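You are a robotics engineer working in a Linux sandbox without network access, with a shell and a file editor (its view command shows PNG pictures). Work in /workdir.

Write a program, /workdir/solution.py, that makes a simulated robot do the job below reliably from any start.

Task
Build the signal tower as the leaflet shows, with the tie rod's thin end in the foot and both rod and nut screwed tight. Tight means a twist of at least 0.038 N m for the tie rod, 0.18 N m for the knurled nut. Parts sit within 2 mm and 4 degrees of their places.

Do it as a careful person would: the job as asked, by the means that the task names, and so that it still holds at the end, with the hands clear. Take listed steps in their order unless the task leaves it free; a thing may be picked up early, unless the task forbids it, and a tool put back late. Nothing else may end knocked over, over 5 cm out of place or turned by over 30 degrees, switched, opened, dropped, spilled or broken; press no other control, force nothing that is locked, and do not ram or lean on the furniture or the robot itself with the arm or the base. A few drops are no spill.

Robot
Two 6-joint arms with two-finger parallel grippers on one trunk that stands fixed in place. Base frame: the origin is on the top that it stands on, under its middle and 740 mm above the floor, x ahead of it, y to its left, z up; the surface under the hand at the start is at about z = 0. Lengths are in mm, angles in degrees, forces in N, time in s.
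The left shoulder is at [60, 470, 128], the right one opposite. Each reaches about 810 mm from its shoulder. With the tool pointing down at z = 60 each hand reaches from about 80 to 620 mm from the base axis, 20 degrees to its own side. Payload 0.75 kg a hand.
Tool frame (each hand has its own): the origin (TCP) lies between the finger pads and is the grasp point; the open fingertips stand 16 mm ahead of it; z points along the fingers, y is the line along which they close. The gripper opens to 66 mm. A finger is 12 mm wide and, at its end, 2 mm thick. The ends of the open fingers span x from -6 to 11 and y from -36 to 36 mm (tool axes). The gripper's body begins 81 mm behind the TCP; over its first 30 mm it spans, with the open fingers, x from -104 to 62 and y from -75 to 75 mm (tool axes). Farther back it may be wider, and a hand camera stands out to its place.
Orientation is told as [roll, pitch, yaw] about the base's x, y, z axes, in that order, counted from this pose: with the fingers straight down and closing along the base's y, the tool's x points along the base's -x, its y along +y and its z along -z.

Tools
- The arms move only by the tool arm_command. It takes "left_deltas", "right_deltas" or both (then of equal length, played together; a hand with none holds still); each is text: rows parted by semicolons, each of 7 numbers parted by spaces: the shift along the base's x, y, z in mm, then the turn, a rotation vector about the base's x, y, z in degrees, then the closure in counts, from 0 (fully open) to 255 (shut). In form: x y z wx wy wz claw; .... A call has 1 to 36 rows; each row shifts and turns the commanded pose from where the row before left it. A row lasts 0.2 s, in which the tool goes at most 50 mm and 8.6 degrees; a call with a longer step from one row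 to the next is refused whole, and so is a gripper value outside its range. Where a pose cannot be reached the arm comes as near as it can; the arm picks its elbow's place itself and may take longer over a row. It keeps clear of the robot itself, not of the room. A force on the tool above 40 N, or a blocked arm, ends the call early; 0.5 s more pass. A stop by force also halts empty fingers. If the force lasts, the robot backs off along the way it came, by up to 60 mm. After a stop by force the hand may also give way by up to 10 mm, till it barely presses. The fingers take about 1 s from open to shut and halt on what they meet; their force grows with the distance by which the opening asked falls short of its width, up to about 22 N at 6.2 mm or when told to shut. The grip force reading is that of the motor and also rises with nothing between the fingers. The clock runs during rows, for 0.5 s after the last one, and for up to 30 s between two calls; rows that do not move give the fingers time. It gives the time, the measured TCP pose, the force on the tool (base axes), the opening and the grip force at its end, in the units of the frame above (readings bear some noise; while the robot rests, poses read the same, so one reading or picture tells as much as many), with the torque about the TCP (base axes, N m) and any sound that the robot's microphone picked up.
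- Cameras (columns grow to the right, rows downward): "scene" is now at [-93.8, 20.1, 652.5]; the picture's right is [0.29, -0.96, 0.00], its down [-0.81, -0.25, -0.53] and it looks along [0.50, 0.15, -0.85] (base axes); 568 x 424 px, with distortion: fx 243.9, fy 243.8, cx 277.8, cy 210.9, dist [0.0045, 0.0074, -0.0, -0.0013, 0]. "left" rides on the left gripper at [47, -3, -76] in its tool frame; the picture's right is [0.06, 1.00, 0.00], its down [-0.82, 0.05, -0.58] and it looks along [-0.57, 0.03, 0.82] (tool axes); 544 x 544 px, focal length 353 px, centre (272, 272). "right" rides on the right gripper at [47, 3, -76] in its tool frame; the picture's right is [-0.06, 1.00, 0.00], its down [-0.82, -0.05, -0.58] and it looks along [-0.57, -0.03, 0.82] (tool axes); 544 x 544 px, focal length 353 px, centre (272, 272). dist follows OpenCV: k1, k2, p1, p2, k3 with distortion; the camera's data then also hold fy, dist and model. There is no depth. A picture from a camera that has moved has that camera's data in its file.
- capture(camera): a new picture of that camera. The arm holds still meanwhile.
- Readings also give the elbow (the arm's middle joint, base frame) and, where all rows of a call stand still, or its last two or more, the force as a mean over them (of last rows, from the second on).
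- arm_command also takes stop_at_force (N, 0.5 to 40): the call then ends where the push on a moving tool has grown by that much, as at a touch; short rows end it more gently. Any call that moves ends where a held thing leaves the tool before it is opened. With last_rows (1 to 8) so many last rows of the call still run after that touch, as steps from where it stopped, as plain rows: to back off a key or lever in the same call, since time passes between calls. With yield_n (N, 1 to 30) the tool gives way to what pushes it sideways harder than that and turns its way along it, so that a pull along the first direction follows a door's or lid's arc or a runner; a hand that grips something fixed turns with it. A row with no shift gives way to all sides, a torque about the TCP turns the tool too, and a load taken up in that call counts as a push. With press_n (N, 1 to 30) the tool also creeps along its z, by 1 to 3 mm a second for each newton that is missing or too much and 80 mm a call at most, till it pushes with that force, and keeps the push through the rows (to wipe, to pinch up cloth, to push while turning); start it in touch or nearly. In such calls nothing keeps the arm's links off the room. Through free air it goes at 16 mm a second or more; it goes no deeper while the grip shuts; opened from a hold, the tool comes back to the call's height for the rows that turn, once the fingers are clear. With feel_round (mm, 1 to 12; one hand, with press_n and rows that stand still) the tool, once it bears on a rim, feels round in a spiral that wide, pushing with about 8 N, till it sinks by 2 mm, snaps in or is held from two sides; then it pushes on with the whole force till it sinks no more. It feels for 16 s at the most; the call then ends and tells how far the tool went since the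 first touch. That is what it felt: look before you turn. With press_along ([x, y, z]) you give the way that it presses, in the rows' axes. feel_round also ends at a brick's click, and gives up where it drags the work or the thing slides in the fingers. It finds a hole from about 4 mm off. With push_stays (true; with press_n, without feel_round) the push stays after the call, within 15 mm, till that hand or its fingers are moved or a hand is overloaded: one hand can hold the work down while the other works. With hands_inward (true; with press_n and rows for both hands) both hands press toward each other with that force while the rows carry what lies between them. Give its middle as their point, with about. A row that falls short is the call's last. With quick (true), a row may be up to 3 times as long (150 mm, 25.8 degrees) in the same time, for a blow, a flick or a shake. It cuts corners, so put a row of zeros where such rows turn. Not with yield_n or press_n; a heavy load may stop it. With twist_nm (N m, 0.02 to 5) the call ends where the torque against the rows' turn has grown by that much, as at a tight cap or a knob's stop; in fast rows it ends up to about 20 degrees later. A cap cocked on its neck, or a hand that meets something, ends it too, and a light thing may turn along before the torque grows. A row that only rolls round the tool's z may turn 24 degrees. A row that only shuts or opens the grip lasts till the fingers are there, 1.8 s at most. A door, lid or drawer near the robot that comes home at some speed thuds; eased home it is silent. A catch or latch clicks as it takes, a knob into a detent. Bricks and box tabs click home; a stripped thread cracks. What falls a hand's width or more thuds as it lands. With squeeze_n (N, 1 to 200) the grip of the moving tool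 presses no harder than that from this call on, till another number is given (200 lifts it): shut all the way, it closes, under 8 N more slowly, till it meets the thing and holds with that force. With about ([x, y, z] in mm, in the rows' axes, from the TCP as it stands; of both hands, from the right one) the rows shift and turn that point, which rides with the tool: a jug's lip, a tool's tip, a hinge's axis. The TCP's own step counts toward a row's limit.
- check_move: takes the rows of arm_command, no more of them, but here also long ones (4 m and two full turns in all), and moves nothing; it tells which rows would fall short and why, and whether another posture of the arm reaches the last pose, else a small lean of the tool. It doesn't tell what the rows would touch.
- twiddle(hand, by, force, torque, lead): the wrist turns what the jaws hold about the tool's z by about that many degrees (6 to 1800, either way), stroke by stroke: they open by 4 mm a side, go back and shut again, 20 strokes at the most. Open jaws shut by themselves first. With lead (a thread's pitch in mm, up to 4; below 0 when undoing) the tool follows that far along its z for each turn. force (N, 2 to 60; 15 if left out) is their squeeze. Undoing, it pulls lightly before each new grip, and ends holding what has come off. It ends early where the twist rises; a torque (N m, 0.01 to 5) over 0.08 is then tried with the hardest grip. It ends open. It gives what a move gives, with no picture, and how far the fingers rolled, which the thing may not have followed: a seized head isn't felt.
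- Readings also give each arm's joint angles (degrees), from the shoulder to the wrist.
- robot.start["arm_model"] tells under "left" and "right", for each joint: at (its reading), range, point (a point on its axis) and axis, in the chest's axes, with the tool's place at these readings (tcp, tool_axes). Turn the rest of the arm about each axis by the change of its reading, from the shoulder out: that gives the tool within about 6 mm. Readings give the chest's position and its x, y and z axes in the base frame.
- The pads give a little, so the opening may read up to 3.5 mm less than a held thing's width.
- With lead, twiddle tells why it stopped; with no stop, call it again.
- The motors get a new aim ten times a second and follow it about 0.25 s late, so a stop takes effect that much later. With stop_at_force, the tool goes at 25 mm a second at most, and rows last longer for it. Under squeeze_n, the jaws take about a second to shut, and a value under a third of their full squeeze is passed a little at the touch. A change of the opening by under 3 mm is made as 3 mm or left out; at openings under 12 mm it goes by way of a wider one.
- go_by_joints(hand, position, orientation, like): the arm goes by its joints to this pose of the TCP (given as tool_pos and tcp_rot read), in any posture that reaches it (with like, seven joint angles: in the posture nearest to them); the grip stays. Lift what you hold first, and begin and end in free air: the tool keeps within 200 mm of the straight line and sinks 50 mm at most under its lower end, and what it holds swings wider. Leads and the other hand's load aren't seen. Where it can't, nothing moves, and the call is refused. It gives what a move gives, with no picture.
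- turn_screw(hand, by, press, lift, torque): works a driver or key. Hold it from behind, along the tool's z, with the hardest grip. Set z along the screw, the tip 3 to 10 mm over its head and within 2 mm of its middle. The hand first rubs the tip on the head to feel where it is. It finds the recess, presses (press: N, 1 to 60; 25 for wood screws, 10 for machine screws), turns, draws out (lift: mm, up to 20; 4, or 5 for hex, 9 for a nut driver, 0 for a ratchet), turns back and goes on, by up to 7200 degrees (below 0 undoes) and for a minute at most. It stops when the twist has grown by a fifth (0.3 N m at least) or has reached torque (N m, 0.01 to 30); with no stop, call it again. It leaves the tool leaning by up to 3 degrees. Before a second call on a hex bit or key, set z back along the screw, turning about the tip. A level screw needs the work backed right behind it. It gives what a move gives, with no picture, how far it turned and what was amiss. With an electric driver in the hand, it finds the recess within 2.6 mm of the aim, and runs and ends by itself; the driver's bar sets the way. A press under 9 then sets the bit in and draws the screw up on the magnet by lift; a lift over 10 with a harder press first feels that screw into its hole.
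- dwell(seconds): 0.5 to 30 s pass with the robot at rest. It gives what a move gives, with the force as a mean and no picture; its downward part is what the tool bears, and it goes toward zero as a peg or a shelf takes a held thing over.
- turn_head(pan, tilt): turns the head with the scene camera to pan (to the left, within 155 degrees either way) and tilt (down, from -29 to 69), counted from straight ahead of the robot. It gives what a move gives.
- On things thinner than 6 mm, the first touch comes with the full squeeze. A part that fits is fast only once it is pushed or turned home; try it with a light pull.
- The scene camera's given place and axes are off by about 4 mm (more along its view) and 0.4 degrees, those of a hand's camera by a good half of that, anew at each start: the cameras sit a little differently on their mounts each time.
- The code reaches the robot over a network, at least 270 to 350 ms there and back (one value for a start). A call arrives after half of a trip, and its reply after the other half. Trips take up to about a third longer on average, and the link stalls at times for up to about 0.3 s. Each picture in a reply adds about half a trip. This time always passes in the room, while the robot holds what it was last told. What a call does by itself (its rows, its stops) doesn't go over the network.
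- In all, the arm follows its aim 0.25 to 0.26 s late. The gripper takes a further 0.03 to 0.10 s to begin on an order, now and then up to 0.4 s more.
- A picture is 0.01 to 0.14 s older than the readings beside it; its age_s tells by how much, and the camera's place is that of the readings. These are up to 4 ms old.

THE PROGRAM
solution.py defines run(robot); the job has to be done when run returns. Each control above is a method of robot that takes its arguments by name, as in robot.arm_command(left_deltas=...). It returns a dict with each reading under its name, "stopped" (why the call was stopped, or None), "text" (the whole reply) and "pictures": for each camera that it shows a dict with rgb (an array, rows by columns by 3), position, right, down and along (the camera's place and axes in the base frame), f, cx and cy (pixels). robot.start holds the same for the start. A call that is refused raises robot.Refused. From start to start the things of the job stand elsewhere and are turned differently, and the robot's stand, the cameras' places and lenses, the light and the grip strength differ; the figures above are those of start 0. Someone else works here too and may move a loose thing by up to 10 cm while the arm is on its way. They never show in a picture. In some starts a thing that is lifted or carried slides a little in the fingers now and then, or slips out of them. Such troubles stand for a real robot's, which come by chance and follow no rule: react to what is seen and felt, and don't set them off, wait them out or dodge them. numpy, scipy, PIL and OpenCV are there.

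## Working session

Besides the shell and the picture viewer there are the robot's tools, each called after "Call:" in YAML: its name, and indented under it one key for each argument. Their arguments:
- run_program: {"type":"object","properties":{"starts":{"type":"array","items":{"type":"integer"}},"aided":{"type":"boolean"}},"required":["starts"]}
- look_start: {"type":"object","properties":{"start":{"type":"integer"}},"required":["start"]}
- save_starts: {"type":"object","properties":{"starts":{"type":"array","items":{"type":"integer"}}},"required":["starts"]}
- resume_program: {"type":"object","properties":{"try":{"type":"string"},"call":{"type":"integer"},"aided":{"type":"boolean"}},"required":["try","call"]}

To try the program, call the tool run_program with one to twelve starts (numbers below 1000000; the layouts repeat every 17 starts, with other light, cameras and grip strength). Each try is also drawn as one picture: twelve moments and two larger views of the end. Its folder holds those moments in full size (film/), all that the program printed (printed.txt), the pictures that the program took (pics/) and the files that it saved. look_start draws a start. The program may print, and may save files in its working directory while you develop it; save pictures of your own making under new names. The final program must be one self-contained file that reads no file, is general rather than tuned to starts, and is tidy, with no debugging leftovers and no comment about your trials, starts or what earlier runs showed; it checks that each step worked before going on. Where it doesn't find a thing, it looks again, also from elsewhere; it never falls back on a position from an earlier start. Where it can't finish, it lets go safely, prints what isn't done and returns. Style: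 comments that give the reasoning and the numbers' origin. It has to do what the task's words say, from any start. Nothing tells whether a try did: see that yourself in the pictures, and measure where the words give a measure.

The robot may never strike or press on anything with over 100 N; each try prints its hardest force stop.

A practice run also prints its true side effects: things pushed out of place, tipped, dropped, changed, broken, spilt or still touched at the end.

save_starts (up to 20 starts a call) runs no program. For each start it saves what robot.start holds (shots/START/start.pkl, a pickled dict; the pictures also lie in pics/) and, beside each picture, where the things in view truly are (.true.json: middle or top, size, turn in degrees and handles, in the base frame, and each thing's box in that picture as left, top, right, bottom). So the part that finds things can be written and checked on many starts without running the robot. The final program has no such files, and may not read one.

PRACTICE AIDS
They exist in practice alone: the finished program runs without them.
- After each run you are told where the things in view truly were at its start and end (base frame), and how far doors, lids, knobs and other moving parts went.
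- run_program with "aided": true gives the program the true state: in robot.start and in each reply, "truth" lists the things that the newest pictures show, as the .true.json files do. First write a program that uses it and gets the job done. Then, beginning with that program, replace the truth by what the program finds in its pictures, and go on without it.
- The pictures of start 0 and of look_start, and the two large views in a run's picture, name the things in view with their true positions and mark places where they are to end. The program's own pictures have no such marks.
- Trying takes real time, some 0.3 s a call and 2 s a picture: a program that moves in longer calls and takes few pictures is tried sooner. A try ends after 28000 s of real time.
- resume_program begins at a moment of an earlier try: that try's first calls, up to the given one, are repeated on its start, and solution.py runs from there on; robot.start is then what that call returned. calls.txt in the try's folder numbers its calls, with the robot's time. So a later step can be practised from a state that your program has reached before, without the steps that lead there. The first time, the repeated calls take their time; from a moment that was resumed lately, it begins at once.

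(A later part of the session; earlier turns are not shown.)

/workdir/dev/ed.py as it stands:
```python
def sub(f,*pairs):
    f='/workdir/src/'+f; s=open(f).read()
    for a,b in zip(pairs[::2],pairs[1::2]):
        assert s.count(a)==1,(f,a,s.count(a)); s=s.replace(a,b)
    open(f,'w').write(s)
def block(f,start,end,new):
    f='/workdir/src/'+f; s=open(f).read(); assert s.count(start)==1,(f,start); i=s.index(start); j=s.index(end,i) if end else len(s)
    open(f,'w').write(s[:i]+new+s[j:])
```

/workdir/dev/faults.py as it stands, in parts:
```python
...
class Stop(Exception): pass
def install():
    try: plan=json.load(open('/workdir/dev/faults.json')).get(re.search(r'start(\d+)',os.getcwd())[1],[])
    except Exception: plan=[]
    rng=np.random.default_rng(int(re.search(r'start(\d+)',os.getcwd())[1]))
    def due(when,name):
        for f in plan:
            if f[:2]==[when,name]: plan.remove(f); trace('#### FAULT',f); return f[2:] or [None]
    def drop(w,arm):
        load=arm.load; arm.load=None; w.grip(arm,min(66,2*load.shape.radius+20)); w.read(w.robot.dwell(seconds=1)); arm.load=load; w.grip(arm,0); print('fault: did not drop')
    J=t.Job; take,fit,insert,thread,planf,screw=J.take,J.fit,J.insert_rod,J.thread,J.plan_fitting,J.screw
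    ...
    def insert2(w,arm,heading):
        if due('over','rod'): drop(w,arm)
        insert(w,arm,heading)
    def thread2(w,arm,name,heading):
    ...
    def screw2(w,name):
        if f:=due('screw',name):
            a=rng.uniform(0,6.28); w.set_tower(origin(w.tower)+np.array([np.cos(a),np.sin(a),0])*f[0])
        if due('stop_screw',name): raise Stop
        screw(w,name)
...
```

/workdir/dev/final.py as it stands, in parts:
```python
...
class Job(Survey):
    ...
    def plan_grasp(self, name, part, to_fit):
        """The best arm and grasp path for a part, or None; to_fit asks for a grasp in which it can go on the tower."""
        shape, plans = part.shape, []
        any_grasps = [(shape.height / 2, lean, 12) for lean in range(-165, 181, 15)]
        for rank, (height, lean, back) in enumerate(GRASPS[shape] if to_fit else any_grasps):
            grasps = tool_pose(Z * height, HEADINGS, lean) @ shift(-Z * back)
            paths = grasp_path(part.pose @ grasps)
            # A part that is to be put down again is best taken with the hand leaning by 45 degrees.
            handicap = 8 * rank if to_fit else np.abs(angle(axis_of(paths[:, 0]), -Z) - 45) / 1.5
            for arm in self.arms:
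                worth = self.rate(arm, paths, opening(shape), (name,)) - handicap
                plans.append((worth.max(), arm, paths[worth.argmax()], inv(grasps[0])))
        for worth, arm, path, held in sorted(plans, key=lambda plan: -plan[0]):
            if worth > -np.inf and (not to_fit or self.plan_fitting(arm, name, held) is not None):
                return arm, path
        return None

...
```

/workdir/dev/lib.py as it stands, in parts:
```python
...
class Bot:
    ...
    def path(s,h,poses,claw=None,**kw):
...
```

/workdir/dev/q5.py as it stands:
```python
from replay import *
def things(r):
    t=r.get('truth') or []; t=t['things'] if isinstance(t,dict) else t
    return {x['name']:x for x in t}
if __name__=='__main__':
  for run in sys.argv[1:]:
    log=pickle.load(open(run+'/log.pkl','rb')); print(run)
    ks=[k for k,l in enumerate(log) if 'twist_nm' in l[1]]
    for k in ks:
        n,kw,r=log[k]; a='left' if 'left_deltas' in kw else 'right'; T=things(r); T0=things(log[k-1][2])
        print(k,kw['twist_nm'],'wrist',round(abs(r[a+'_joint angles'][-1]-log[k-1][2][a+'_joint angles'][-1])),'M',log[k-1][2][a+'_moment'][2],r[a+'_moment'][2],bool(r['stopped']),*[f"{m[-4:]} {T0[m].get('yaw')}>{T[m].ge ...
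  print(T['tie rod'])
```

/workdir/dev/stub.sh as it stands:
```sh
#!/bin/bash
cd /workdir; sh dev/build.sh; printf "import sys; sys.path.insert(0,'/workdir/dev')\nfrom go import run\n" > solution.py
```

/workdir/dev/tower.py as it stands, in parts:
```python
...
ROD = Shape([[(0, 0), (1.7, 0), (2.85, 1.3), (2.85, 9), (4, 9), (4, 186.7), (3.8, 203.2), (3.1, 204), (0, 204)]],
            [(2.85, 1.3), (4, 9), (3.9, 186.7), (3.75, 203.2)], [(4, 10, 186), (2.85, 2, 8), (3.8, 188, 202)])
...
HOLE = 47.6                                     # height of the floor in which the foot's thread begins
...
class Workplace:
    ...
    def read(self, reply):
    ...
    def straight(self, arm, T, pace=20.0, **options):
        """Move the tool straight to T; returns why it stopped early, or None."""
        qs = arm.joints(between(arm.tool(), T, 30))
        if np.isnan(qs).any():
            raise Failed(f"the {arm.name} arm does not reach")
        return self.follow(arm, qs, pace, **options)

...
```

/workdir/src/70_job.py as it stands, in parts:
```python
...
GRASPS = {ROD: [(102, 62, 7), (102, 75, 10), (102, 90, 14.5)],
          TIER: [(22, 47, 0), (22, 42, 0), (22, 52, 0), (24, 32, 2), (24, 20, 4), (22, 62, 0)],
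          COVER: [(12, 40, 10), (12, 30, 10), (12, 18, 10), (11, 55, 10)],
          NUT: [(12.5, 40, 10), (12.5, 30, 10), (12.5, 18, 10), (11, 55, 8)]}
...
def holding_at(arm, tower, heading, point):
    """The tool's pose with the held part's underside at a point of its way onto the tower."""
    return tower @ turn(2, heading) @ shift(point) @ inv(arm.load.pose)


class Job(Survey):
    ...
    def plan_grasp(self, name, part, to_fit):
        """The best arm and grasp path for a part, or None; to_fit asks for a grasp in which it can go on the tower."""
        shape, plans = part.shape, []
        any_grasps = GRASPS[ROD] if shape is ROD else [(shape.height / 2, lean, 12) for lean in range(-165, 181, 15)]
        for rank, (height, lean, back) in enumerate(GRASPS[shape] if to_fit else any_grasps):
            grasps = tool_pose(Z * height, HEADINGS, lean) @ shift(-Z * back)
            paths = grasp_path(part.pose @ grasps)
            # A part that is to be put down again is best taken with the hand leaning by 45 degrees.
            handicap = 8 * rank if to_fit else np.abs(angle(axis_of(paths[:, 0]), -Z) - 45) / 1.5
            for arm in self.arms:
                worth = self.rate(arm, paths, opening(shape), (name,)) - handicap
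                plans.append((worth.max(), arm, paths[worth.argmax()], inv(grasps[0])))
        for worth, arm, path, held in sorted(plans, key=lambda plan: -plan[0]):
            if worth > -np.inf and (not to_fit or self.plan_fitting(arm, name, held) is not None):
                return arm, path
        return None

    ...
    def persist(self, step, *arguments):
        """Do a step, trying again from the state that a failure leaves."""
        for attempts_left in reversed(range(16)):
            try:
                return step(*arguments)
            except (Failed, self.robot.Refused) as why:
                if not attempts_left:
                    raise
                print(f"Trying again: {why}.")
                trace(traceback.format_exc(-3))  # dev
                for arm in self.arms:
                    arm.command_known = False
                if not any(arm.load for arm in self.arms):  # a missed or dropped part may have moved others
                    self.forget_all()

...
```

Call:
run_program:
  starts: [78,79,80,81,82,83,84,85]
  aided: true

```text
start 78: the program ran to its end; ended at 1250 s after 691 calls; force stops 0; side effects: none; picture: runs/045_start78/film.png
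truly, at the start (base frame, mm): buzzer middle [55.0, -220.0, 22.0], turned 26.0 degrees; white lamp tier middle [324.0, 30.0, 26.0], turned -46.0 degrees; blue lamp tier middle [264.0, -75.0, 26.0], turned 101.0 degrees; green lamp tier middle [53.0, 136.0, 21.0], turned -146.0 degrees; orange lamp tier middle [289.0, 333.0, 26.0], turned -77.0 degrees; red lamp tier middle [15.0, 227.0, 17.0], turned -113.0 degrees; tower cover middle [75.0, -103.0, 19.0], turned -23.0 degrees; tie rod middle [316.0, -158.0, 25.0], turned 0.0 degrees; knurled nut middle [234.0, -331.0, 8.0], turned 75.0 degrees; signal tower leaflet middle [473.0, -31.0, 133.0], turned -90.0 degrees; tower kit board middle [210.0, 20.0, 13.0], turned -90.0 degrees; tower foot middle [165.0, 20.0, 36.0], turned -90.0 degrees
truly, at the end (base frame, mm): buzzer middle [165.0, 22.0, 74.0], turned -37.0 degrees; white lamp tier middle [165.0, 21.0, 100.0], turned -80.0 degrees; blue lamp tier middle [164.0, 21.0, 127.0], turned 89.0 degrees; green lamp tier middle [164.0, 21.0, 154.0], turned -91.0 degrees; orange lamp tier middle [164.0, 21.0, 181.0], turned -70.0 degrees; red lamp tier middle [164.0, 21.0, 208.0], turned -31.0 degrees; tower cover middle [165.0, 21.0, 228.0], turned -92.0 degrees; tie rod middle [164.0, 21.0, 150.0], turned -142.0 degrees; knurled nut middle [164.0, 21.0, 246.0], turned 164.0 degrees
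Trying again: the part slipped out of the fingers.
Trying again: the part slipped out of the fingers.
Trying again: the part slipped out of the fingers.
END 9 {'rod': 0.098, 'nut': 0.265} 1249.5 cpu 81

start 79: the program ran to its end; ended at 1240 s after 707 calls; force stops 0; side effects: none; picture: runs/045_start79/film.png
truly, at the start (base frame, mm): buzzer middle [189.0, -280.0, 26.0], turned -32.0 degrees; white lamp tier middle [325.0, 188.0, 26.0], turned -174.0 degrees; blue lamp tier middle [362.0, -169.0, 26.0], turned 76.0 degrees; green lamp tier middle [198.0, 194.0, 26.0], turned -47.0 degrees; orange lamp tier middle [288.0, 307.0, 21.0], turned 12.0 degrees; red lamp tier middle [241.0, 100.0, 26.0], turned -113.0 degrees; tower cover middle [161.0, 95.0, 16.0], turned -111.0 degrees; tie rod middle [416.0, -208.0, 25.0], turned 0.0 degrees; knurled nut middle [268.0, -338.0, 17.0], turned -119.0 degrees; tower foot middle [265.0, -30.0, 36.0], turned -90.0 degrees; tower kit board middle [310.0, -30.0, 13.0], turned -90.0 degrees; signal tower leaflet middle [567.0, -30.0, 133.0], turned -90.0 degrees
truly, at the end (base frame, mm): buzzer middle [265.0, -31.0, 74.0], turned -73.0 degrees; white lamp tier middle [266.0, -31.0, 100.0], turned -170.0 degrees; blue lamp tier middle [266.0, -31.0, 127.0], turned 105.0 degrees; green lamp tier middle [265.0, -31.0, 154.0], turned 11.0 degrees; orange lamp tier middle [265.0, -31.0, 181.0], turned -154.0 degrees; red lamp tier middle [265.0, -31.0, 208.0], turned -154.0 degrees; tower cover middle [265.0, -32.0, 228.0], turned -18.0 degrees; tie rod middle [265.0, -31.0, 150.0], turned 102.0 degrees; knurled nut middle [265.0, -31.0, 246.0], turned 144.0 degrees
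Trying again: the part slipped out of the fingers.
Trying again: the part slipped out of the fingers.
Trying again: the part slipped out of the fingers.
END 9 {'rod': 0.07, 'nut': 0.252} 1239.8 cpu 79

start 80: the program ran to its end; ended at 985 s after 559 calls; force stops 0; side effects: none; picture: runs/045_start80/film.png
truly, at the start (base frame, mm): buzzer middle [106.0, -265.0, 26.0], turned 112.0 degrees; white lamp tier middle [335.0, 104.0, 26.0], turned 82.0 degrees; blue lamp tier middle [237.0, -105.0, 26.0], turned 59.0 degrees; green lamp tier middle [92.0, 240.0, 26.0], turned 12.0 degrees; orange lamp tier middle [222.0, 245.0, 26.0], turned 42.0 degrees; red lamp tier middle [80.0, 162.0, 26.0], turned -111.0 degrees; tower cover middle [154.0, -82.0, 19.0], turned -167.0 degrees; tie rod middle [316.0, -158.0, 25.0], turned 0.0 degrees; knurled nut middle [203.0, -226.0, 17.0], turned -54.0 degrees; tower kit board middle [210.0, 20.0, 13.0], turned -90.0 degrees; tower foot middle [165.0, 20.0, 36.0], turned -90.0 degrees; signal tower leaflet middle [483.0, 8.0, 133.0], turned -90.0 degrees
truly, at the end (base frame, mm): buzzer middle [166.0, 20.0, 74.0], turned 61.0 degrees; white lamp tier middle [165.0, 20.0, 100.0], turned 40.0 degrees; blue lamp tier middle [165.0, 20.0, 127.0], turned 75.0 degrees; green lamp tier middle [165.0, 19.0, 154.0], turned 46.0 degrees; orange lamp tier middle [165.0, 20.0, 181.0], turned 60.0 degrees; red lamp tier middle [165.0, 20.0, 208.0], turned -62.0 degrees; tower cover middle [165.0, 20.0, 228.0], turned 170.0 degrees; tie rod middle [165.0, 20.0, 150.0], turned -165.0 degrees; knurled nut middle [165.0, 20.0, 246.0], turned 137.0 degrees
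The blue slipped over its place; it may have come down there.
Trying again: the part slipped out of the fingers.
END 9 {'rod': 0.102, 'nut': 0.242} 985.2 cpu 54

start 81: the program ran to its end; ended at 1096 s after 631 calls; force stops 0; side effects: none; picture: runs/045_start81/film.png
truly, at the start (base frame, mm): buzzer middle [230.0, -215.0, 26.0], turned 27.0 degrees; white lamp tier middle [378.0, 37.0, 26.0], turned -14.0 degrees; blue lamp tier middle [397.0, 161.0, 26.0], turned -101.0 degrees; green lamp tier middle [214.0, 352.0, 26.0], turned -52.0 degrees; orange lamp tier middle [416.0, 345.0, 26.0], turned -49.0 degrees; red lamp tier middle [197.0, 246.0, 26.0], turned -105.0 degrees; tower cover middle [178.0, -83.0, 19.0], turned -103.0 degrees; tie rod middle [416.0, -108.0, 25.0], turned 0.0 degrees; knurled nut middle [296.0, -226.0, 17.0], turned 116.0 degrees; tower foot middle [265.0, 70.0, 36.0], turned -90.0 degrees; tower kit board middle [310.0, 70.0, 13.0], turned -90.0 degrees; signal tower leaflet middle [572.0, 77.0, 133.0], turned -91.0 degrees
truly, at the end (base frame, mm): buzzer middle [265.0, 71.0, 74.0], turned -34.0 degrees; white lamp tier middle [265.0, 70.0, 100.0], turned -9.0 degrees; blue lamp tier middle [265.0, 70.0, 127.0], turned -126.0 degrees; green lamp tier middle [265.0, 70.0, 154.0], turned 47.0 degrees; orange lamp tier middle [265.0, 70.0, 181.0], turned -81.0 degrees; red lamp tier middle [265.0, 70.0, 208.0], turned -52.0 degrees; tower cover middle [265.0, 70.0, 228.0], turned -129.0 degrees; tie rod middle [265.0, 70.0, 150.0], turned -20.0 degrees; knurled nut middle [265.0, 70.0, 246.0], turned 12.0 degrees; tower foot middle [265.0, 70.0, 36.0], turned -91.0 degrees; tower kit board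 middle [310.0, 70.0, 13.0], turned -90.0 degrees; signal tower leaflet middle [572.0, 77.0, 133.0], turned -91.0 degrees
Trying again: the part slipped out of the fingers.
Trying again: the tower stands 54 mm from where it was.
Trying again: the part slipped out of the fingers.
END 9 {'rod': 0.072, 'nut': 0.259} 1095.5 cpu 59

start 82: the program ran to its end; ended at 1281 s after 754 calls; force stops 0; side effects: none; picture: runs/045_start82/film.png
truly, at the start (base frame, mm): buzzer middle [239.0, -361.0, 23.0], turned 11.0 degrees; white lamp tier middle [370.0, 56.0, 26.0], turned -153.0 degrees; blue lamp tier middle [324.0, -198.0, 26.0], turned -7.0 degrees; green lamp tier middle [197.0, 243.0, 26.0], turned -19.0 degrees; orange lamp tier middle [386.0, 222.0, 26.0], turned -61.0 degrees; red lamp tier middle [189.0, 102.0, 26.0], turned -77.0 degrees; tower cover middle [163.0, -162.0, 16.0], turned 115.0 degrees; tie rod middle [416.0, -208.0, 25.0], turned 0.0 degrees; knurled nut middle [359.0, -262.0, 17.0], turned 8.0 degrees; tower foot middle [265.0, -30.0, 36.0], turned -90.0 degrees; tower kit board middle [310.0, -30.0, 13.0], turned -90.0 degrees; signal tower leaflet middle [568.0, -18.0, 133.0], turned -92.0 degrees
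truly, at the end (base frame, mm): buzzer middle [266.0, -31.0, 74.0], turned 107.0 degrees; white lamp tier middle [266.0, -31.0, 100.0], turned -146.0 degrees; blue lamp tier middle [266.0, -31.0, 127.0], turned -65.0 degrees; green lamp tier middle [266.0, -32.0, 154.0], turned 19.0 degrees; orange lamp tier middle [266.0, -32.0, 181.0], turned -19.0 degrees; red lamp tier middle [266.0, -31.0, 208.0], turned -46.0 degrees; tower cover middle [266.0, -31.0, 228.0], turned 39.0 degrees; tie rod middle [266.0, -31.0, 150.0], turned 176.0 degrees; knurled nut middle [266.0, -31.0, 246.0], turned -6.0 degrees
Trying again: the tower stands 51 mm from where it was.
The orange slipped over its place; it may have come down there.
Trying again: the orange is not on its seat.
Trying again: the tower stands 40 mm from where it was.
END 9 {'rod': 0.1, 'nut': 0.243} 1281.0 cpu 80

start 83: the program ran to its end; ended at 5722 s after 3965 calls; force stops 0; side effects: none; picture: runs/045_start83/film.png
truly, at the start (base frame, mm): buzzer middle [216.0, -331.0, 26.0], turned 19.0 degrees; white lamp tier middle [362.0, 111.0, 26.0], turned -166.0 degrees; blue lamp tier middle [408.0, -40.0, 26.0], turned 7.0 degrees; green lamp tier middle [93.0, 150.0, 17.0], turned 28.0 degrees; orange lamp tier middle [253.0, 250.0, 26.0], turned -115.0 degrees; red lamp tier middle [198.0, 92.0, 26.0], turned 87.0 degrees; tower cover middle [67.0, -167.0, 10.0], turned 158.0 degrees; tie rod middle [416.0, -208.0, 25.0], turned 0.0 degrees; knurled nut middle [274.0, -261.0, 17.0], turned 84.0 degrees; tower foot middle [265.0, -30.0, 36.0], turned -90.0 degrees; tower kit board middle [310.0, -30.0, 13.0], turned -90.0 degrees; signal tower leaflet middle [575.0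, -30.0, 133.0], turned -90.0 degrees
truly, at the end (base frame, mm): buzzer middle [216.0, -331.0, 26.0], turned 19.0 degrees; white lamp tier middle [362.0, 111.0, 26.0], turned -166.0 degrees; blue lamp tier middle [408.0, -40.0, 26.0], turned 7.0 degrees; green lamp tier middle [93.0, 150.0, 17.0], turned 28.0 degrees; orange lamp tier middle [253.0, 250.0, 26.0], turned -115.0 degrees; red lamp tier middle [198.0, 92.0, 26.0], turned 87.0 degrees; tower cover middle [67.0, -167.0, 10.0], turned 158.0 degrees; tie rod middle [392.0, -162.0, 13.0], turned 0.0 degrees; knurled nut middle [274.0, -261.0, 17.0], turned 84.0 degrees
Trying again: the part slipped out of the fingers.
Trying again: the rod could not be taken.
Trying again: the rod could not be taken.
Trying again: the rod could not be taken.
Trying again: the rod could not be taken.
Trying again: the rod could not be taken.
Trying again: the rod could not be taken.
Trying again: the rod could not be taken.
Trying again: the rod could not be taken.
Trying again: the rod could not be taken.
Trying again: the rod could not be taken.
Trying again: the rod could not be taken.
Trying again: the rod could not be taken.
Trying again: the rod could not be taken.
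Trying again: the rod could not be taken.
GIVING UP the rod could not be taken
END 0 {} 5721.8 cpu 818

start 84: the program ran to its end; ended at 1038 s after 568 calls; force stops 0; side effects: none; picture: runs/045_start84/film.png
truly, at the start (base frame, mm): buzzer middle [156.0, -216.0, 22.0], turned 105.0 degrees; white lamp tier middle [427.0, 116.0, 26.0], turned -171.0 degrees; blue lamp tier middle [310.0, -118.0, 26.0], turned -19.0 degrees; green lamp tier middle [213.0, 404.0, 22.0], turned 64.0 degrees; orange lamp tier middle [319.0, 336.0, 26.0], turned 73.0 degrees; red lamp tier middle [156.0, 223.0, 22.0], turned -108.0 degrees; tower cover middle [182.0, -68.0, 19.0], turned -96.0 degrees; tie rod middle [416.0, -108.0, 25.0], turned 0.0 degrees; knurled nut middle [305.0, -262.0, 11.0], turned 76.0 degrees; tower foot middle [265.0, 70.0, 36.0], turned -90.0 degrees; tower kit board middle [310.0, 70.0, 13.0], turned -90.0 degrees; signal tower leaflet middle [571.0, 69.0, 133.0], turned -90.0 degrees
truly, at the end (base frame, mm): buzzer middle [265.0, 70.0, 74.0], turned 51.0 degrees; white lamp tier middle [266.0, 70.0, 100.0], turned 178.0 degrees; blue lamp tier middle [265.0, 70.0, 127.0], turned -33.0 degrees; green lamp tier middle [265.0, 70.0, 154.0], turned 150.0 degrees; orange lamp tier middle [265.0, 70.0, 181.0], turned 81.0 degrees; red lamp tier middle [264.0, 70.0, 208.0], turned -25.0 degrees; tower cover middle [264.0, 70.0, 228.0], turned -133.0 degrees; tie rod middle [265.0, 70.0, 150.0], turned -170.0 degrees; knurled nut middle [265.0, 70.0, 246.0], turned 152.0 degrees; tower foot middle [265.0, 70.0, 36.0], turned -90.0 degrees; tower kit board middle [310.0, 70.0, 13.0], turned -90.0 degrees
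Trying again: the part slipped out of the fingers.
END 9 {'rod': 0.099, 'nut': 0.244} 1037.8 cpu 55

start 85: the program ran to its end; ended at 924 s after 518 calls; force stops 0; side effects: none; picture: runs/045_start85/film.png
truly, at the start (base frame, mm): buzzer middle [192.0, -181.0, 26.0], turned 104.0 degrees; white lamp tier middle [387.0, 143.0, 26.0], turned 0.0 degrees; blue lamp tier middle [276.0, -146.0, 26.0], turned -109.0 degrees; green lamp tier middle [147.0, 282.0, 26.0], turned 152.0 degrees; orange lamp tier middle [321.0, 271.0, 26.0], turned -134.0 degrees; red lamp tier middle [124.0, 196.0, 26.0], turned 111.0 degrees; tower cover middle [158.0, -103.0, 19.0], turned -56.0 degrees; tie rod middle [366.0, -158.0, 25.0], turned 0.0 degrees; knurled nut middle [326.0, -223.0, 17.0], turned 97.0 degrees; signal tower leaflet middle [527.0, 17.0, 133.0], turned -90.0 degrees; tower kit board middle [260.0, 20.0, 13.0], turned -90.0 degrees; tower foot middle [215.0, 20.0, 36.0], turned -90.0 degrees
truly, at the end (base frame, mm): buzzer middle [215.0, 20.0, 74.0], turned 92.0 degrees; white lamp tier middle [215.0, 20.0, 100.0], turned -40.0 degrees; blue lamp tier middle [215.0, 20.0, 127.0], turned -114.0 degrees; green lamp tier middle [215.0, 20.0, 154.0], turned -159.0 degrees; orange lamp tier middle [215.0, 19.0, 181.0], turned -141.0 degrees; red lamp tier middle [215.0, 20.0, 208.0], turned 170.0 degrees; tower cover middle [215.0, 20.0, 228.0], turned -103.0 degrees; tie rod middle [215.0, 20.0, 150.0], turned -171.0 degrees; knurled nut middle [215.0, 20.0, 246.0], turned 129.0 degrees
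END 9 {'rod': 0.081, 'nut': 0.229} 924.3 cpu 47
```

```bash
cd /workdir; sed -n 14,90p runs/045_start83/trace.txt | cut -c1-160; python3 dev/q9.py 045; python3 dev/audit.py 045 | cut -c1-250
```

```text
[73 130] found rod [ 105.8 -179.    25. ] 90
[75 134]    settle [-0.3 -0.6  0.9]
[76 136] take rod [ 1.1 -0.8  1.1] 6.7 [ 24.9  19.6 108.5  36.1  46.3 -92.9]
[77 138] #### FAULT ['lift', 'rod', 50]
[81 144] Traceback (most recent call last):
  File "/workdir/dev/faults.py", line 13, in drop
    load=arm.load; arm.load=None; w.grip(arm,min(66,2*load.shape.radius+20)); w.read(w.robot.dwell(seconds=1)); arm.load=load; w.grip(arm,0); print('fault: did 
                                                                                                                               ~~~~~~^^^^^^^
  File "/workdir/dev/tower.py", line 1159, in grip
    self.send(arm, [arm.resting(arm.q)], claw_for(gap))
    ~~~~~~~~~^^^^^^^^^^^^^^^^^^^^^^^^^^^^^^^^^^^^^^^^^^
  File "/workdir/dev/tower.py", line 1077, in send
    raise Slipped("the part slipped out of the fingers")
tower.Slipped: the part slipped out of the fingers

[87 154] found blue [ 98.1 -10.4  25.5] 0
[87 154] found buzzer [ -93.4 -300.7   25.9] 1
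[87 154] found rod [  82.7 -136.8   13. ] 90
[91 161] found nut [ -36.1 -230.8   17. ] 1
[91 161] found rod [  82.4 -137.4   13. ] 90
[95 169] found rod [  82.4 -135.8   13. ] 90
[99 176] found rod [  82.4 -140.5   13. ] 90
[103 183] found rod [  82.3 -137.5   13. ] 90
[107 190] found rod [  82.2 -137.1   13. ] 90
[111 202] found red [-112.4  121.7   25.7] 2
[111 202] found orange [-57.3 279.6  25.7] 0
[111 202] found white [ 51.7 140.7  26. ] 0
[111 202] found cover [-243.1 -138.3    8.4] 1
[119 221] found rod [  82.6 -136.2   13. ] 90
[123 227] found rod [  82.6 -136.4   13. ] 90
[127 231] found rod [  82.5 -135.2   13. ] 90
[131 236] found rod [  82.6 -136.4   13. ] 90
[135 241] found rod [  81.8 -135.7   13. ] 90
[139 245] found rod [  82.8 -136.5   13. ] 90
[156 279] found rod [  83.1 -138.6   13. ] 90
[160 284] found rod [  82.4 -138.1   13. ] 90
[164 289] found rod [  82.7 -136.9   13. ] 90
[168 293] found rod [  82.8 -137.2   13. ] 90
[172 298] found rod [  82.4 -138.2   13. ] 90
[176 303] found rod [  82.5 -140.1   13. ] 90
[182 315] found green [-217.4  179.5   16.4] 1
[188 325] found rod [  82.3 -137.    13. ] 90
[192 329] found rod [  82.6 -137.1   13. ] 90
[196 334] found rod [  82.6 -136.1   13. ] 90
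[200 339] found rod [  82.  -133.7   13. ] 90
[204 344] found rod [  82.2 -133.7   13. ] 90
[208 350] found rod [  82.6 -133.7   13. ] 90
[212 355] found rod [  82.7 -135.3   13. ] 90
[216 360] found rod [  82.5 -135.1   13. ] 90
[220 365] found rod [  82.6 -134.    13. ] 90
[224 369] found rod [  82.6 -135.2   13. ] 90
[228 374] found rod [  82.3 -134.3   13. ] 90
[232 379] found rod [  82.6 -136.2   13. ] 90
[236 384] found rod [  82.7 -135.4   13. ] 90
[240 390] found rod [  82.2 -135.    13. ] 90
[244 394] found rod [  82.5 -135.5   13. ] 90
[248 400] found rod [  82.3 -136.1   13. ] 90
[252 404] found rod [  82.3 -137.6   13. ] 90
[256 409] found rod [  82.7 -136.4   13. ] 90
[260 415] found rod [  81.7 -134.4   13. ] 90
[264 420] found rod [  82.2 -134.1   13. ] 90
[268 425] found rod [  82.3 -135.3   13. ] 90
[272 430] found rod [  82.3 -134.2   13. ] 90
[276 434] found rod [  82.4 -135.1   13. ] 90
[280 439] found rod [  82.6 -134.9   13. ] 90
[284 445] found rod [  82.1 -133.5   13. ] 90
[288 450] found rod [  82.6 -133.9   13. ] 90
[292 455] found rod [  82.2 -134.4   13. ] 90
[296 460] found rod [  82.7 -134.9   13. ] 90
[300 465] found rod [  82.6 -134.3   13. ] 90
[304 470] found rod [  82.1 -134.3   13. ] 90
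[308 475] found rod [  82.5 -135.6   13. ] 90
[312 480] found rod [  82.6 -135.    13. ] 90
[316 485] found rod [  82.6 -140.5   13. ] 90
[320 490] found rod [  82.3 -133.7   13. ] 90
[324 496] found rod [  82.3 -139.1   13. ] 90
[328 501] found rod [  82.1 -134.    13. ] 90
buzzer l 27 of 27 mean [ 0.7 -0.2  0.2  0.4 -0.2  0.5  0.1 -0.2  0.1  1.  47.3] sd [0.1 0.4 0.6 1.  0.6 0.9 0.4 0.6 0.7 0.6 1.9]
buzzer r 14 of 14 mean [ 0.8 -0.  -0.2 -0.1  0.1 -0.4  0.  -0.3 -0.2  1.  46.8] sd [0.1 0.5 0.5 0.9 0.8 0.9 0.  0.6 0.6 0.  3.2]
cover l 1 of 1 mean [ 0.8 -0.1  0.3  2.1  0.7  0.1  0.   0.   0.   0.  37.1] sd [0. 0. 0. 0. 0. 0. 0. 0. 0. 0. 0.]
cover r 6 of 6 mean [ 0.8 -0.1 -0.5  0.1 -0.2 -0.4  0.2  0.4 -0.4  0.3 37.5] sd [0.1 0.2 0.4 0.7 0.3 0.9 0.4 0.5 0.8 0.5 1.9]
nut l 0 of 0 mean nan sd nan
nut r 7 of 7 mean [ 0.6  0.3 -0.1  1.8  0.3 -0.1  0.4  0.4 -0.1  0.7 38.5] sd [0.1 0.3 0.3 0.6 0.5 0.3 0.5 0.5 0.2 0.7 2.7]
045_start78 grip 34 {'rod': 2160, 'nut': 2203} moved [] foot None [('', '0.027', 98, 6), ('', '0.052', 265, 22)]
045_start79 grip 34 {'rod': 2160, 'nut': 2236} moved [(518, 'cover', 24)] foot None [('', '0.058', 93, 22), ('', '0.055', 251, 30)]
045_start80 grip 32 {'rod': 2160, 'nut': 2247} moved [(426, 'nut', 9)] foot None [('', '0.041', 101, 17), ('', '0.04', 241, 32)]
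045_start81 grip 34 {'rod': 2160, 'nut': 2199} moved [] foot -91.0 [('', '0.067', 91, 27), ('', '0.057', 259, 19)]
045_start82 grip 34 {'rod': 2175, 'nut': 2507} moved [(298, 'blue', 79), (299, 'blue', 16)] foot None [('', '0.043', 100, 6), (' slip', '0.052', 20, 49), ('', '0.04', 242, 34)]
045_start83 grip 33 {'rod': 0, 'nut': 0} moved [] foot None []
045_start84 grip 33 {'rod': 2160, 'nut': 2214} moved [(311, 'green', 13), (312, 'green', 69)] foot -90.0 [('', '0.051', 98, 6), ('', '0.055', 244, 25)]
045_start85 grip 32 {'rod': 2160, 'nut': 2196} moved [] foot None [('', '0.04', 80, 11), (' drop', '0.035', 190, 22)]/workdir/dev/q9.py:28: RuntimeWarning: Mean of empty slice
  print(grp[0],s,len(A),'of',sum(r[1] in grp and r[2]==s for r in rows),'mean',np.nanmean(A,0).round(2),'sd',np.nanstd(A,0).round(2))
numpy/lib/_nanfunctions_impl.py:2015: RuntimeWarning: Degrees of freedom <= 0 for slice.
  var = nanvar(a, axis=axis, dtype=dtype, out=out, ddof=ddof,
```

View /workdir/runs/045_start83/film.png

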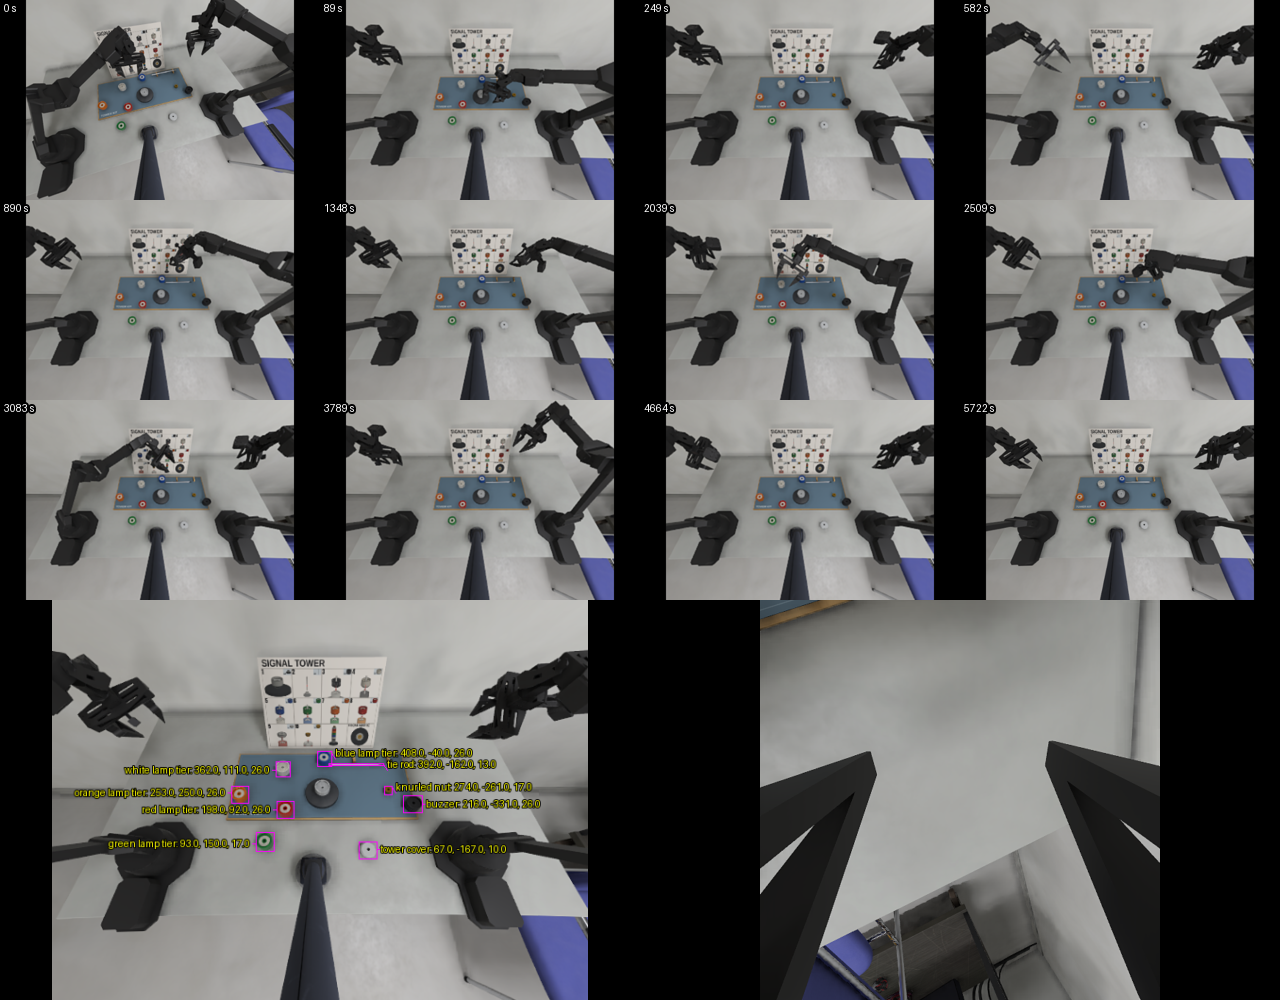

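```bash
cd /workdir; python3 - <<'E'
import sys; sys.path.insert(0,'dev')
from ed import *
sub('70_job.py',
'''        any_grasps = GRASPS[ROD] if shape is ROD else [(shape.height / 2, lean, 12) for lean in range(-165, 181, 15)]
''','''        any_grasps = [(shape.height / 2, lean, 12) for lean in range(-165, 181, 15)]
        if shape is ROD:                                    # by the very fingertips, wherever they find room
            any_grasps = [(height, 90, 14.5) for height in (102, 80, 124, 58, 146)]
''',
'''8 * rank if to_fit else''','''8 * rank if to_fit or shape is ROD else''',
'''        """Do a step, trying again from the state that a failure leaves."""
''','''        """Do a step, trying again from the state that a failure leaves, for some 20 minutes at the most."""
        deadline = self.reply["time_s"] + 1200
''',
'''                if not attempts_left:
''','''                if not attempts_left or self.reply["time_s"] > deadline:
''')
s=open('dev/faults.py').read()
s=s.replace("""        if due('over','rod'): drop(w,arm)
""","""        if f:=due('over','rod'):
            w.straight(arm,holding_at(arm,w.tower,heading,np.array([f[0],0,HOLE+30]))); drop(w,arm)
""")
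open('dev/faults.py','w').write(s)
import json
json.dump({"83":[["lift","rod",50],["stop_screw","rod"]],"86":[["over","rod",10],["stop_screw","rod"]],"87":[["carry","rod",0.8],["stop_screw","rod"]],"88":[["lift","rod",15],["stop_screw","rod"]],
"89":[["lift","rod",10],["stop_screw","rod"]],"90":[["lift","rod",70],["stop_screw","rod"]]},open('dev/faults.json','w'))
E
sh dev/stub.sh
```

```text
(no output)
```

Call:
run_program:
  starts: [83,86,87,88,89,90]
  aided: true

```text
start 83: the program ran to its end; ended at 310 s after 183 calls; force stops 0; side effects: none; picture: runs/046_start83/film.png
truly, at the start (base frame, mm): buzzer middle [216.0, -331.0, 26.0], turned 19.0 degrees; white lamp tier middle [362.0, 111.0, 26.0], turned -166.0 degrees; blue lamp tier middle [408.0, -40.0, 26.0], turned 7.0 degrees; green lamp tier middle [93.0, 150.0, 17.0], turned 28.0 degrees; orange lamp tier middle [253.0, 250.0, 26.0], turned -115.0 degrees; red lamp tier middle [198.0, 92.0, 26.0], turned 87.0 degrees; tower cover middle [67.0, -167.0, 10.0], turned 158.0 degrees; tie rod middle [416.0, -208.0, 25.0], turned 0.0 degrees; knurled nut middle [274.0, -261.0, 17.0], turned 84.0 degrees; tower foot middle [265.0, -30.0, 36.0], turned -90.0 degrees; tower kit board middle [310.0, -30.0, 13.0], turned -90.0 degrees; signal tower leaflet middle [575.0, -30.0, 133.0], turned -90.0 degrees
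truly, at the end (base frame, mm): buzzer middle [216.0, -331.0, 26.0], turned 19.0 degrees; white lamp tier middle [362.0, 111.0, 26.0], turned -166.0 degrees; blue lamp tier middle [408.0, -40.0, 26.0], turned 7.0 degrees; green lamp tier middle [93.0, 150.0, 17.0], turned 28.0 degrees; orange lamp tier middle [253.0, 250.0, 26.0], turned -115.0 degrees; red lamp tier middle [198.0, 92.0, 26.0], turned 87.0 degrees; tower cover middle [67.0, -167.0, 10.0], turned 158.0 degrees; tie rod middle [265.0, -30.0, 156.0], turned -165.0 degrees; knurled nut middle [274.0, -261.0, 17.0], turned 84.0 degrees; tower foot middle [265.0, -30.0, 36.0], turned -90.0 degrees; tower kit board middle [310.0, -30.0, 13.0], turned -90.0 degrees; signal tower leaflet middle [575.0, -30.0, 133.0], turned -90.0 degrees
Trying again: the part slipped out of the fingers.
STOP ['rod'] 310.2

start 86: the program ran to its end; ended at 167 s after 88 calls; force stops 0; side effects: none; picture: runs/046_start86/film.png
truly, at the start (base frame, mm): buzzer middle [105.0, -297.0, 26.0], turned 37.0 degrees; white lamp tier middle [338.0, 148.0, 26.0], turned 173.0 degrees; blue lamp tier middle [194.0, -135.0, 26.0], turned -170.0 degrees; green lamp tier middle [99.0, 318.0, 26.0], turned 65.0 degrees; orange lamp tier middle [207.0, 284.0, 26.0], turned 143.0 degrees; red lamp tier middle [72.0, 212.0, 26.0], turned 149.0 degrees; tower cover middle [53.0, -123.0, 14.0], turned -169.0 degrees; tie rod middle [316.0, -158.0, 25.0], turned 0.0 degrees; knurled nut middle [188.0, -252.0, 17.0], turned 0.0 degrees
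truly, at the end (base frame, mm): buzzer middle [105.0, -297.0, 26.0], turned 37.0 degrees; white lamp tier middle [338.0, 148.0, 26.0], turned 173.0 degrees; blue lamp tier middle [194.0, -135.0, 26.0], turned -170.0 degrees; green lamp tier middle [99.0, 318.0, 26.0], turned 65.0 degrees; orange lamp tier middle [207.0, 284.0, 26.0], turned 143.0 degrees; red lamp tier middle [72.0, 212.0, 26.0], turned 149.0 degrees; tower cover middle [53.0, -123.0, 14.0], turned -169.0 degrees; tie rod middle [218.0, -78.0, 42.0], turned -148.0 degrees; knurled nut middle [188.0, -252.0, 17.0], turned 0.0 degrees; tower foot middle [165.0, 20.0, 36.0], turned -90.0 degrees; tower kit board middle [210.0, 20.0, 13.0], turned -90.0 degrees; signal tower leaflet middle [481.0, 26.0, 133.0], turned -90.0 degrees
The rod slipped over its place; it may have come down there.
STOP ['rod'] 166.4

start 87: the program ran to its end; ended at 542 s after 293 calls; force stops 14, the hardest at 61 N; side effects: none; picture: runs/046_start87/film.png
truly, at the start (base frame, mm): buzzer middle [88.0, -304.0, 26.0], turned 50.0 degrees; white lamp tier middle [295.0, 99.0, 26.0], turned 57.0 degrees; blue lamp tier middle [243.0, -147.0, 26.0], turned 149.0 degrees; green lamp tier middle [111.0, 146.0, 26.0], turned 12.0 degrees; orange lamp tier middle [247.0, 197.0, 26.0], turned 178.0 degrees; red lamp tier middle [113.0, 287.0, 26.0], turned 101.0 degrees; tower cover middle [107.0, -167.0, 19.0], turned -143.0 degrees; tie rod middle [316.0, -208.0, 25.0], turned 0.0 degrees; knurled nut middle [170.0, 62.0, 17.0], turned 166.0 degrees; signal tower leaflet middle [475.0, -30.0, 133.0], turned -90.0 degrees; tower kit board middle [210.0, -30.0, 13.0], turned -90.0 degrees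; tower foot middle [165.0, -30.0, 36.0], turned -90.0 degrees
truly, at the end (base frame, mm): buzzer middle [88.0, -304.0, 26.0], turned 50.0 degrees; white lamp tier middle [295.0, 99.0, 26.0], turned 57.0 degrees; blue lamp tier middle [243.0, -147.0, 26.0], turned 149.0 degrees; green lamp tier middle [111.0, 146.0, 26.0], turned 12.0 degrees; orange lamp tier middle [247.0, 197.0, 26.0], turned 178.0 degrees; red lamp tier middle [113.0, 287.0, 26.0], turned 101.0 degrees; tower cover middle [107.0, -167.0, 19.0], turned -143.0 degrees; tie rod middle [220.0, -44.0, 53.0], turned -161.0 degrees; knurled nut middle [170.0, 62.0, 17.0], turned 166.0 degrees
rm was stopped on its way: stopped in row 3 (left hand): the force on the tool passed its limit at 49 N (the readings are from after the stop); the commanded pose is now the measured one.
Trying again: the left arm was stopped on its way: stopped in row 6 (left hand): the force on the tool passed its limit at 40 N (the readings are from after the stop); the commanded pose is now the measured one.
Trying again: the left arm was stopped on its way: stopped in row 3 (left hand): the force on the tool passed its limit at 47 N (the readings are from after the stop); the commanded pose is now the measured one.
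Trying again: the left arm was stopped on its way: stopped in row 3 (left hand): the force on the tool passed its limit at 50 N (the readings are from after the stop); the commanded pose is now the measured one.
Trying again: the left arm was stopped on its way: stopped in row 8 (left hand): the force on the tool passed its limit at 44 N (the readings are from after the stop); the commanded pose is now the measured one.
Trying again: the left arm was stopped on its way: stopped in row 3 (left hand): the force on the tool passed its limit at 47 N (the readings are from after the stop); the commanded pose is now the measured one.
Trying again: the left arm was stopped on its way: stopped in row 4 (left hand): the force on the tool passed its limit at 61 N (the readings are from after the stop); the commanded pose is now the measured one.
Trying again: the left arm was stopped on its way: stopped in row 3 (left hand): the force on the tool passed its limit at 54 N (the readings are from after the stop); the commanded pose is now the measured one.
Trying again: the left arm was stopped on its way: stopped in row 9 (left hand): the force on the tool passed its limit at 54 N (the readings are from after the stop); the commanded pose is now the measured one.
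Trying again: the left arm was stopped on its way: stopped in row 13 (left hand): the force on the tool passed its limit at 47 N (the readings are from after the stop); the commanded pose is now the measured one.
Trying again: the left arm was stopped on its way: stopped in row 7 (left hand): the arm was blocked (hand on something outside); the commanded pose is now the measured one.
GIVING UP the left arm was stopped on its way: stopped in row 4 (left hand): the force on the tool passed its limit at 51 N (the readings are from after the stop); the commanded pose is now the measured one
END 0 {} 541.5 cpu 68

start 88: the program ran to its end; ended at 380 s after 208 calls; force stops 0; side effects: none; picture: runs/046_start88/film.png
truly, at the start (base frame, mm): buzzer middle [193.0, -395.0, 26.0], turned 164.0 degrees; white lamp tier middle [391.0, -32.0, 26.0], turned 124.0 degrees; blue lamp tier middle [326.0, -291.0, 26.0], turned -112.0 degrees; green lamp tier middle [179.0, 148.0, 26.0], turned 135.0 degrees; orange lamp tier middle [342.0, 262.0, 21.0], turned 94.0 degrees; red lamp tier middle [240.0, 70.0, 26.0], turned -90.0 degrees; tower cover middle [173.0, 36.0, 19.0], turned 6.0 degrees; tie rod middle [416.0, -258.0, 25.0], turned 0.0 degrees; knurled nut middle [293.0, -363.0, 17.0], turned 147.0 degrees
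truly, at the end (base frame, mm): buzzer middle [193.0, -395.0, 26.0], turned 164.0 degrees; white lamp tier middle [391.0, -32.0, 26.0], turned 124.0 degrees; blue lamp tier middle [326.0, -291.0, 26.0], turned -112.0 degrees; green lamp tier middle [179.0, 148.0, 26.0], turned 135.0 degrees; orange lamp tier middle [342.0, 262.0, 21.0], turned 94.0 degrees; red lamp tier middle [240.0, 70.0, 26.0], turned -90.0 degrees; tower cover middle [173.0, 36.0, 19.0], turned 6.0 degrees; tie rod middle [265.0, -80.0, 156.0], turned -130.0 degrees; knurled nut middle [293.0, -363.0, 17.0], turned 147.0 degrees; tower foot middle [265.0, -80.0, 36.0], turned -90.0 degrees; tower kit board middle [310.0, -80.0, 13.0], turned -90.0 degrees; signal tower leaflet middle [577.0, -79.0, 133.0], turned -91.0 degrees
Trying again: the part slipped out of the fingers.
Trying again: the part slipped out of the fingers.
STOP ['rod'] 380.0

start 89: the program ran to its end; ended at 584 s after 314 calls; force stops 0; side effects: none; picture: runs/046_start89/film.png
truly, at the start (base frame, mm): buzzer middle [137.0, -294.0, 26.0], turned 81.0 degrees; white lamp tier middle [274.0, 14.0, 26.0], turned -7.0 degrees; blue lamp tier middle [215.0, -141.0, 26.0], turned 38.0 degrees; green lamp tier middle [57.0, 253.0, 22.0], turned -152.0 degrees; orange lamp tier middle [272.0, 242.0, 26.0], turned 159.0 degrees; red lamp tier middle [55.0, 133.0, 22.0], turned -98.0 degrees; tower cover middle [124.0, -198.0, 19.0], turned 15.0 degrees; tie rod middle [316.0, -208.0, 25.0], turned 0.0 degrees; knurled nut middle [201.0, -322.0, 17.0], turned 51.0 degrees; signal tower leaflet middle [475.0, -30.0, 133.0], turned -90.0 degrees; tower foot middle [165.0, -30.0, 36.0], turned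 -90.0 degrees; tower kit board middle [210.0, -30.0, 13.0], turned -90.0 degrees
truly, at the end (base frame, mm): buzzer middle [137.0, -294.0, 26.0], turned 81.0 degrees; white lamp tier middle [274.0, 14.0, 26.0], turned -7.0 degrees; blue lamp tier middle [215.0, -141.0, 26.0], turned 38.0 degrees; green lamp tier middle [57.0, 253.0, 22.0], turned -152.0 degrees; orange lamp tier middle [272.0, 242.0, 26.0], turned 159.0 degrees; red lamp tier middle [55.0, 133.0, 22.0], turned -97.0 degrees; tower cover middle [124.0, -198.0, 19.0], turned 15.0 degrees; tie rod middle [165.0, -30.0, 156.0], turned 164.0 degrees; knurled nut middle [201.0, -322.0, 17.0], turned 51.0 degrees; tower kit board middle [210.0, -30.0, 13.0], turned -90.0 degrees; tower foot middle [165.0, -30.0, 36.0], turned -90.0 degrees; signal tower leaflet middle [475.0, -30.0, 133.0], turned -90.0 degrees
Trying again: the part slipped out of the fingers.
Trying again: the part slipped out of the fingers.
Trying again: the part slipped out of the fingers.
Trying again: the part slipped out of the fingers.
Trying again: the part slipped out of the fingers.
STOP ['rod'] 583.7

start 90: the program ran to its end; ended at 334 s after 198 calls; force stops 0; side effects: none; picture: runs/046_start90/film.png
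truly, at the start (base frame, mm): buzzer middle [211.0, -193.0, 26.0], turned 89.0 degrees; white lamp tier middle [321.0, 170.0, 26.0], turned 10.0 degrees; blue lamp tier middle [436.0, 40.0, 26.0], turned 96.0 degrees; green lamp tier middle [176.0, 347.0, 26.0], turned 62.0 degrees; orange lamp tier middle [253.0, 286.0, 26.0], turned -93.0 degrees; red lamp tier middle [176.0, -38.0, 26.0], turned -94.0 degrees; tower cover middle [164.0, 190.0, 17.0], turned 166.0 degrees; tie rod middle [416.0, -108.0, 25.0], turned 0.0 degrees; knurled nut middle [468.0, -202.0, 13.0], turned -95.0 degrees; tower foot middle [265.0, 70.0, 36.0], turned -90.0 degrees; tower kit board middle [310.0, 70.0, 13.0], turned -90.0 degrees; signal tower leaflet middle [575.0, 70.0, 133.0], turned -90.0 degrees
truly, at the end (base frame, mm): buzzer middle [211.0, -193.0, 26.0], turned 89.0 degrees; white lamp tier middle [321.0, 170.0, 26.0], turned 10.0 degrees; blue lamp tier middle [436.0, 40.0, 26.0], turned 96.0 degrees; green lamp tier middle [176.0, 347.0, 26.0], turned 62.0 degrees; orange lamp tier middle [253.0, 286.0, 26.0], turned -93.0 degrees; red lamp tier middle [176.0, -38.0, 26.0], turned -94.0 degrees; tower cover middle [164.0, 190.0, 17.0], turned 166.0 degrees; tie rod middle [265.0, 70.0, 156.0], turned -170.0 degrees; knurled nut middle [468.0, -202.0, 13.0], turned -95.0 degrees; tower kit board middle [310.0, 70.0, 13.0], turned -90.0 degrees; tower foot middle [265.0, 70.0, 36.0], turned -90.0 degrees; signal tower leaflet middle [575.0, 70.0, 133.0], turned -90.0 degrees
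Trying again: the part slipped out of the fingers.
STOP ['rod'] 333.4
```

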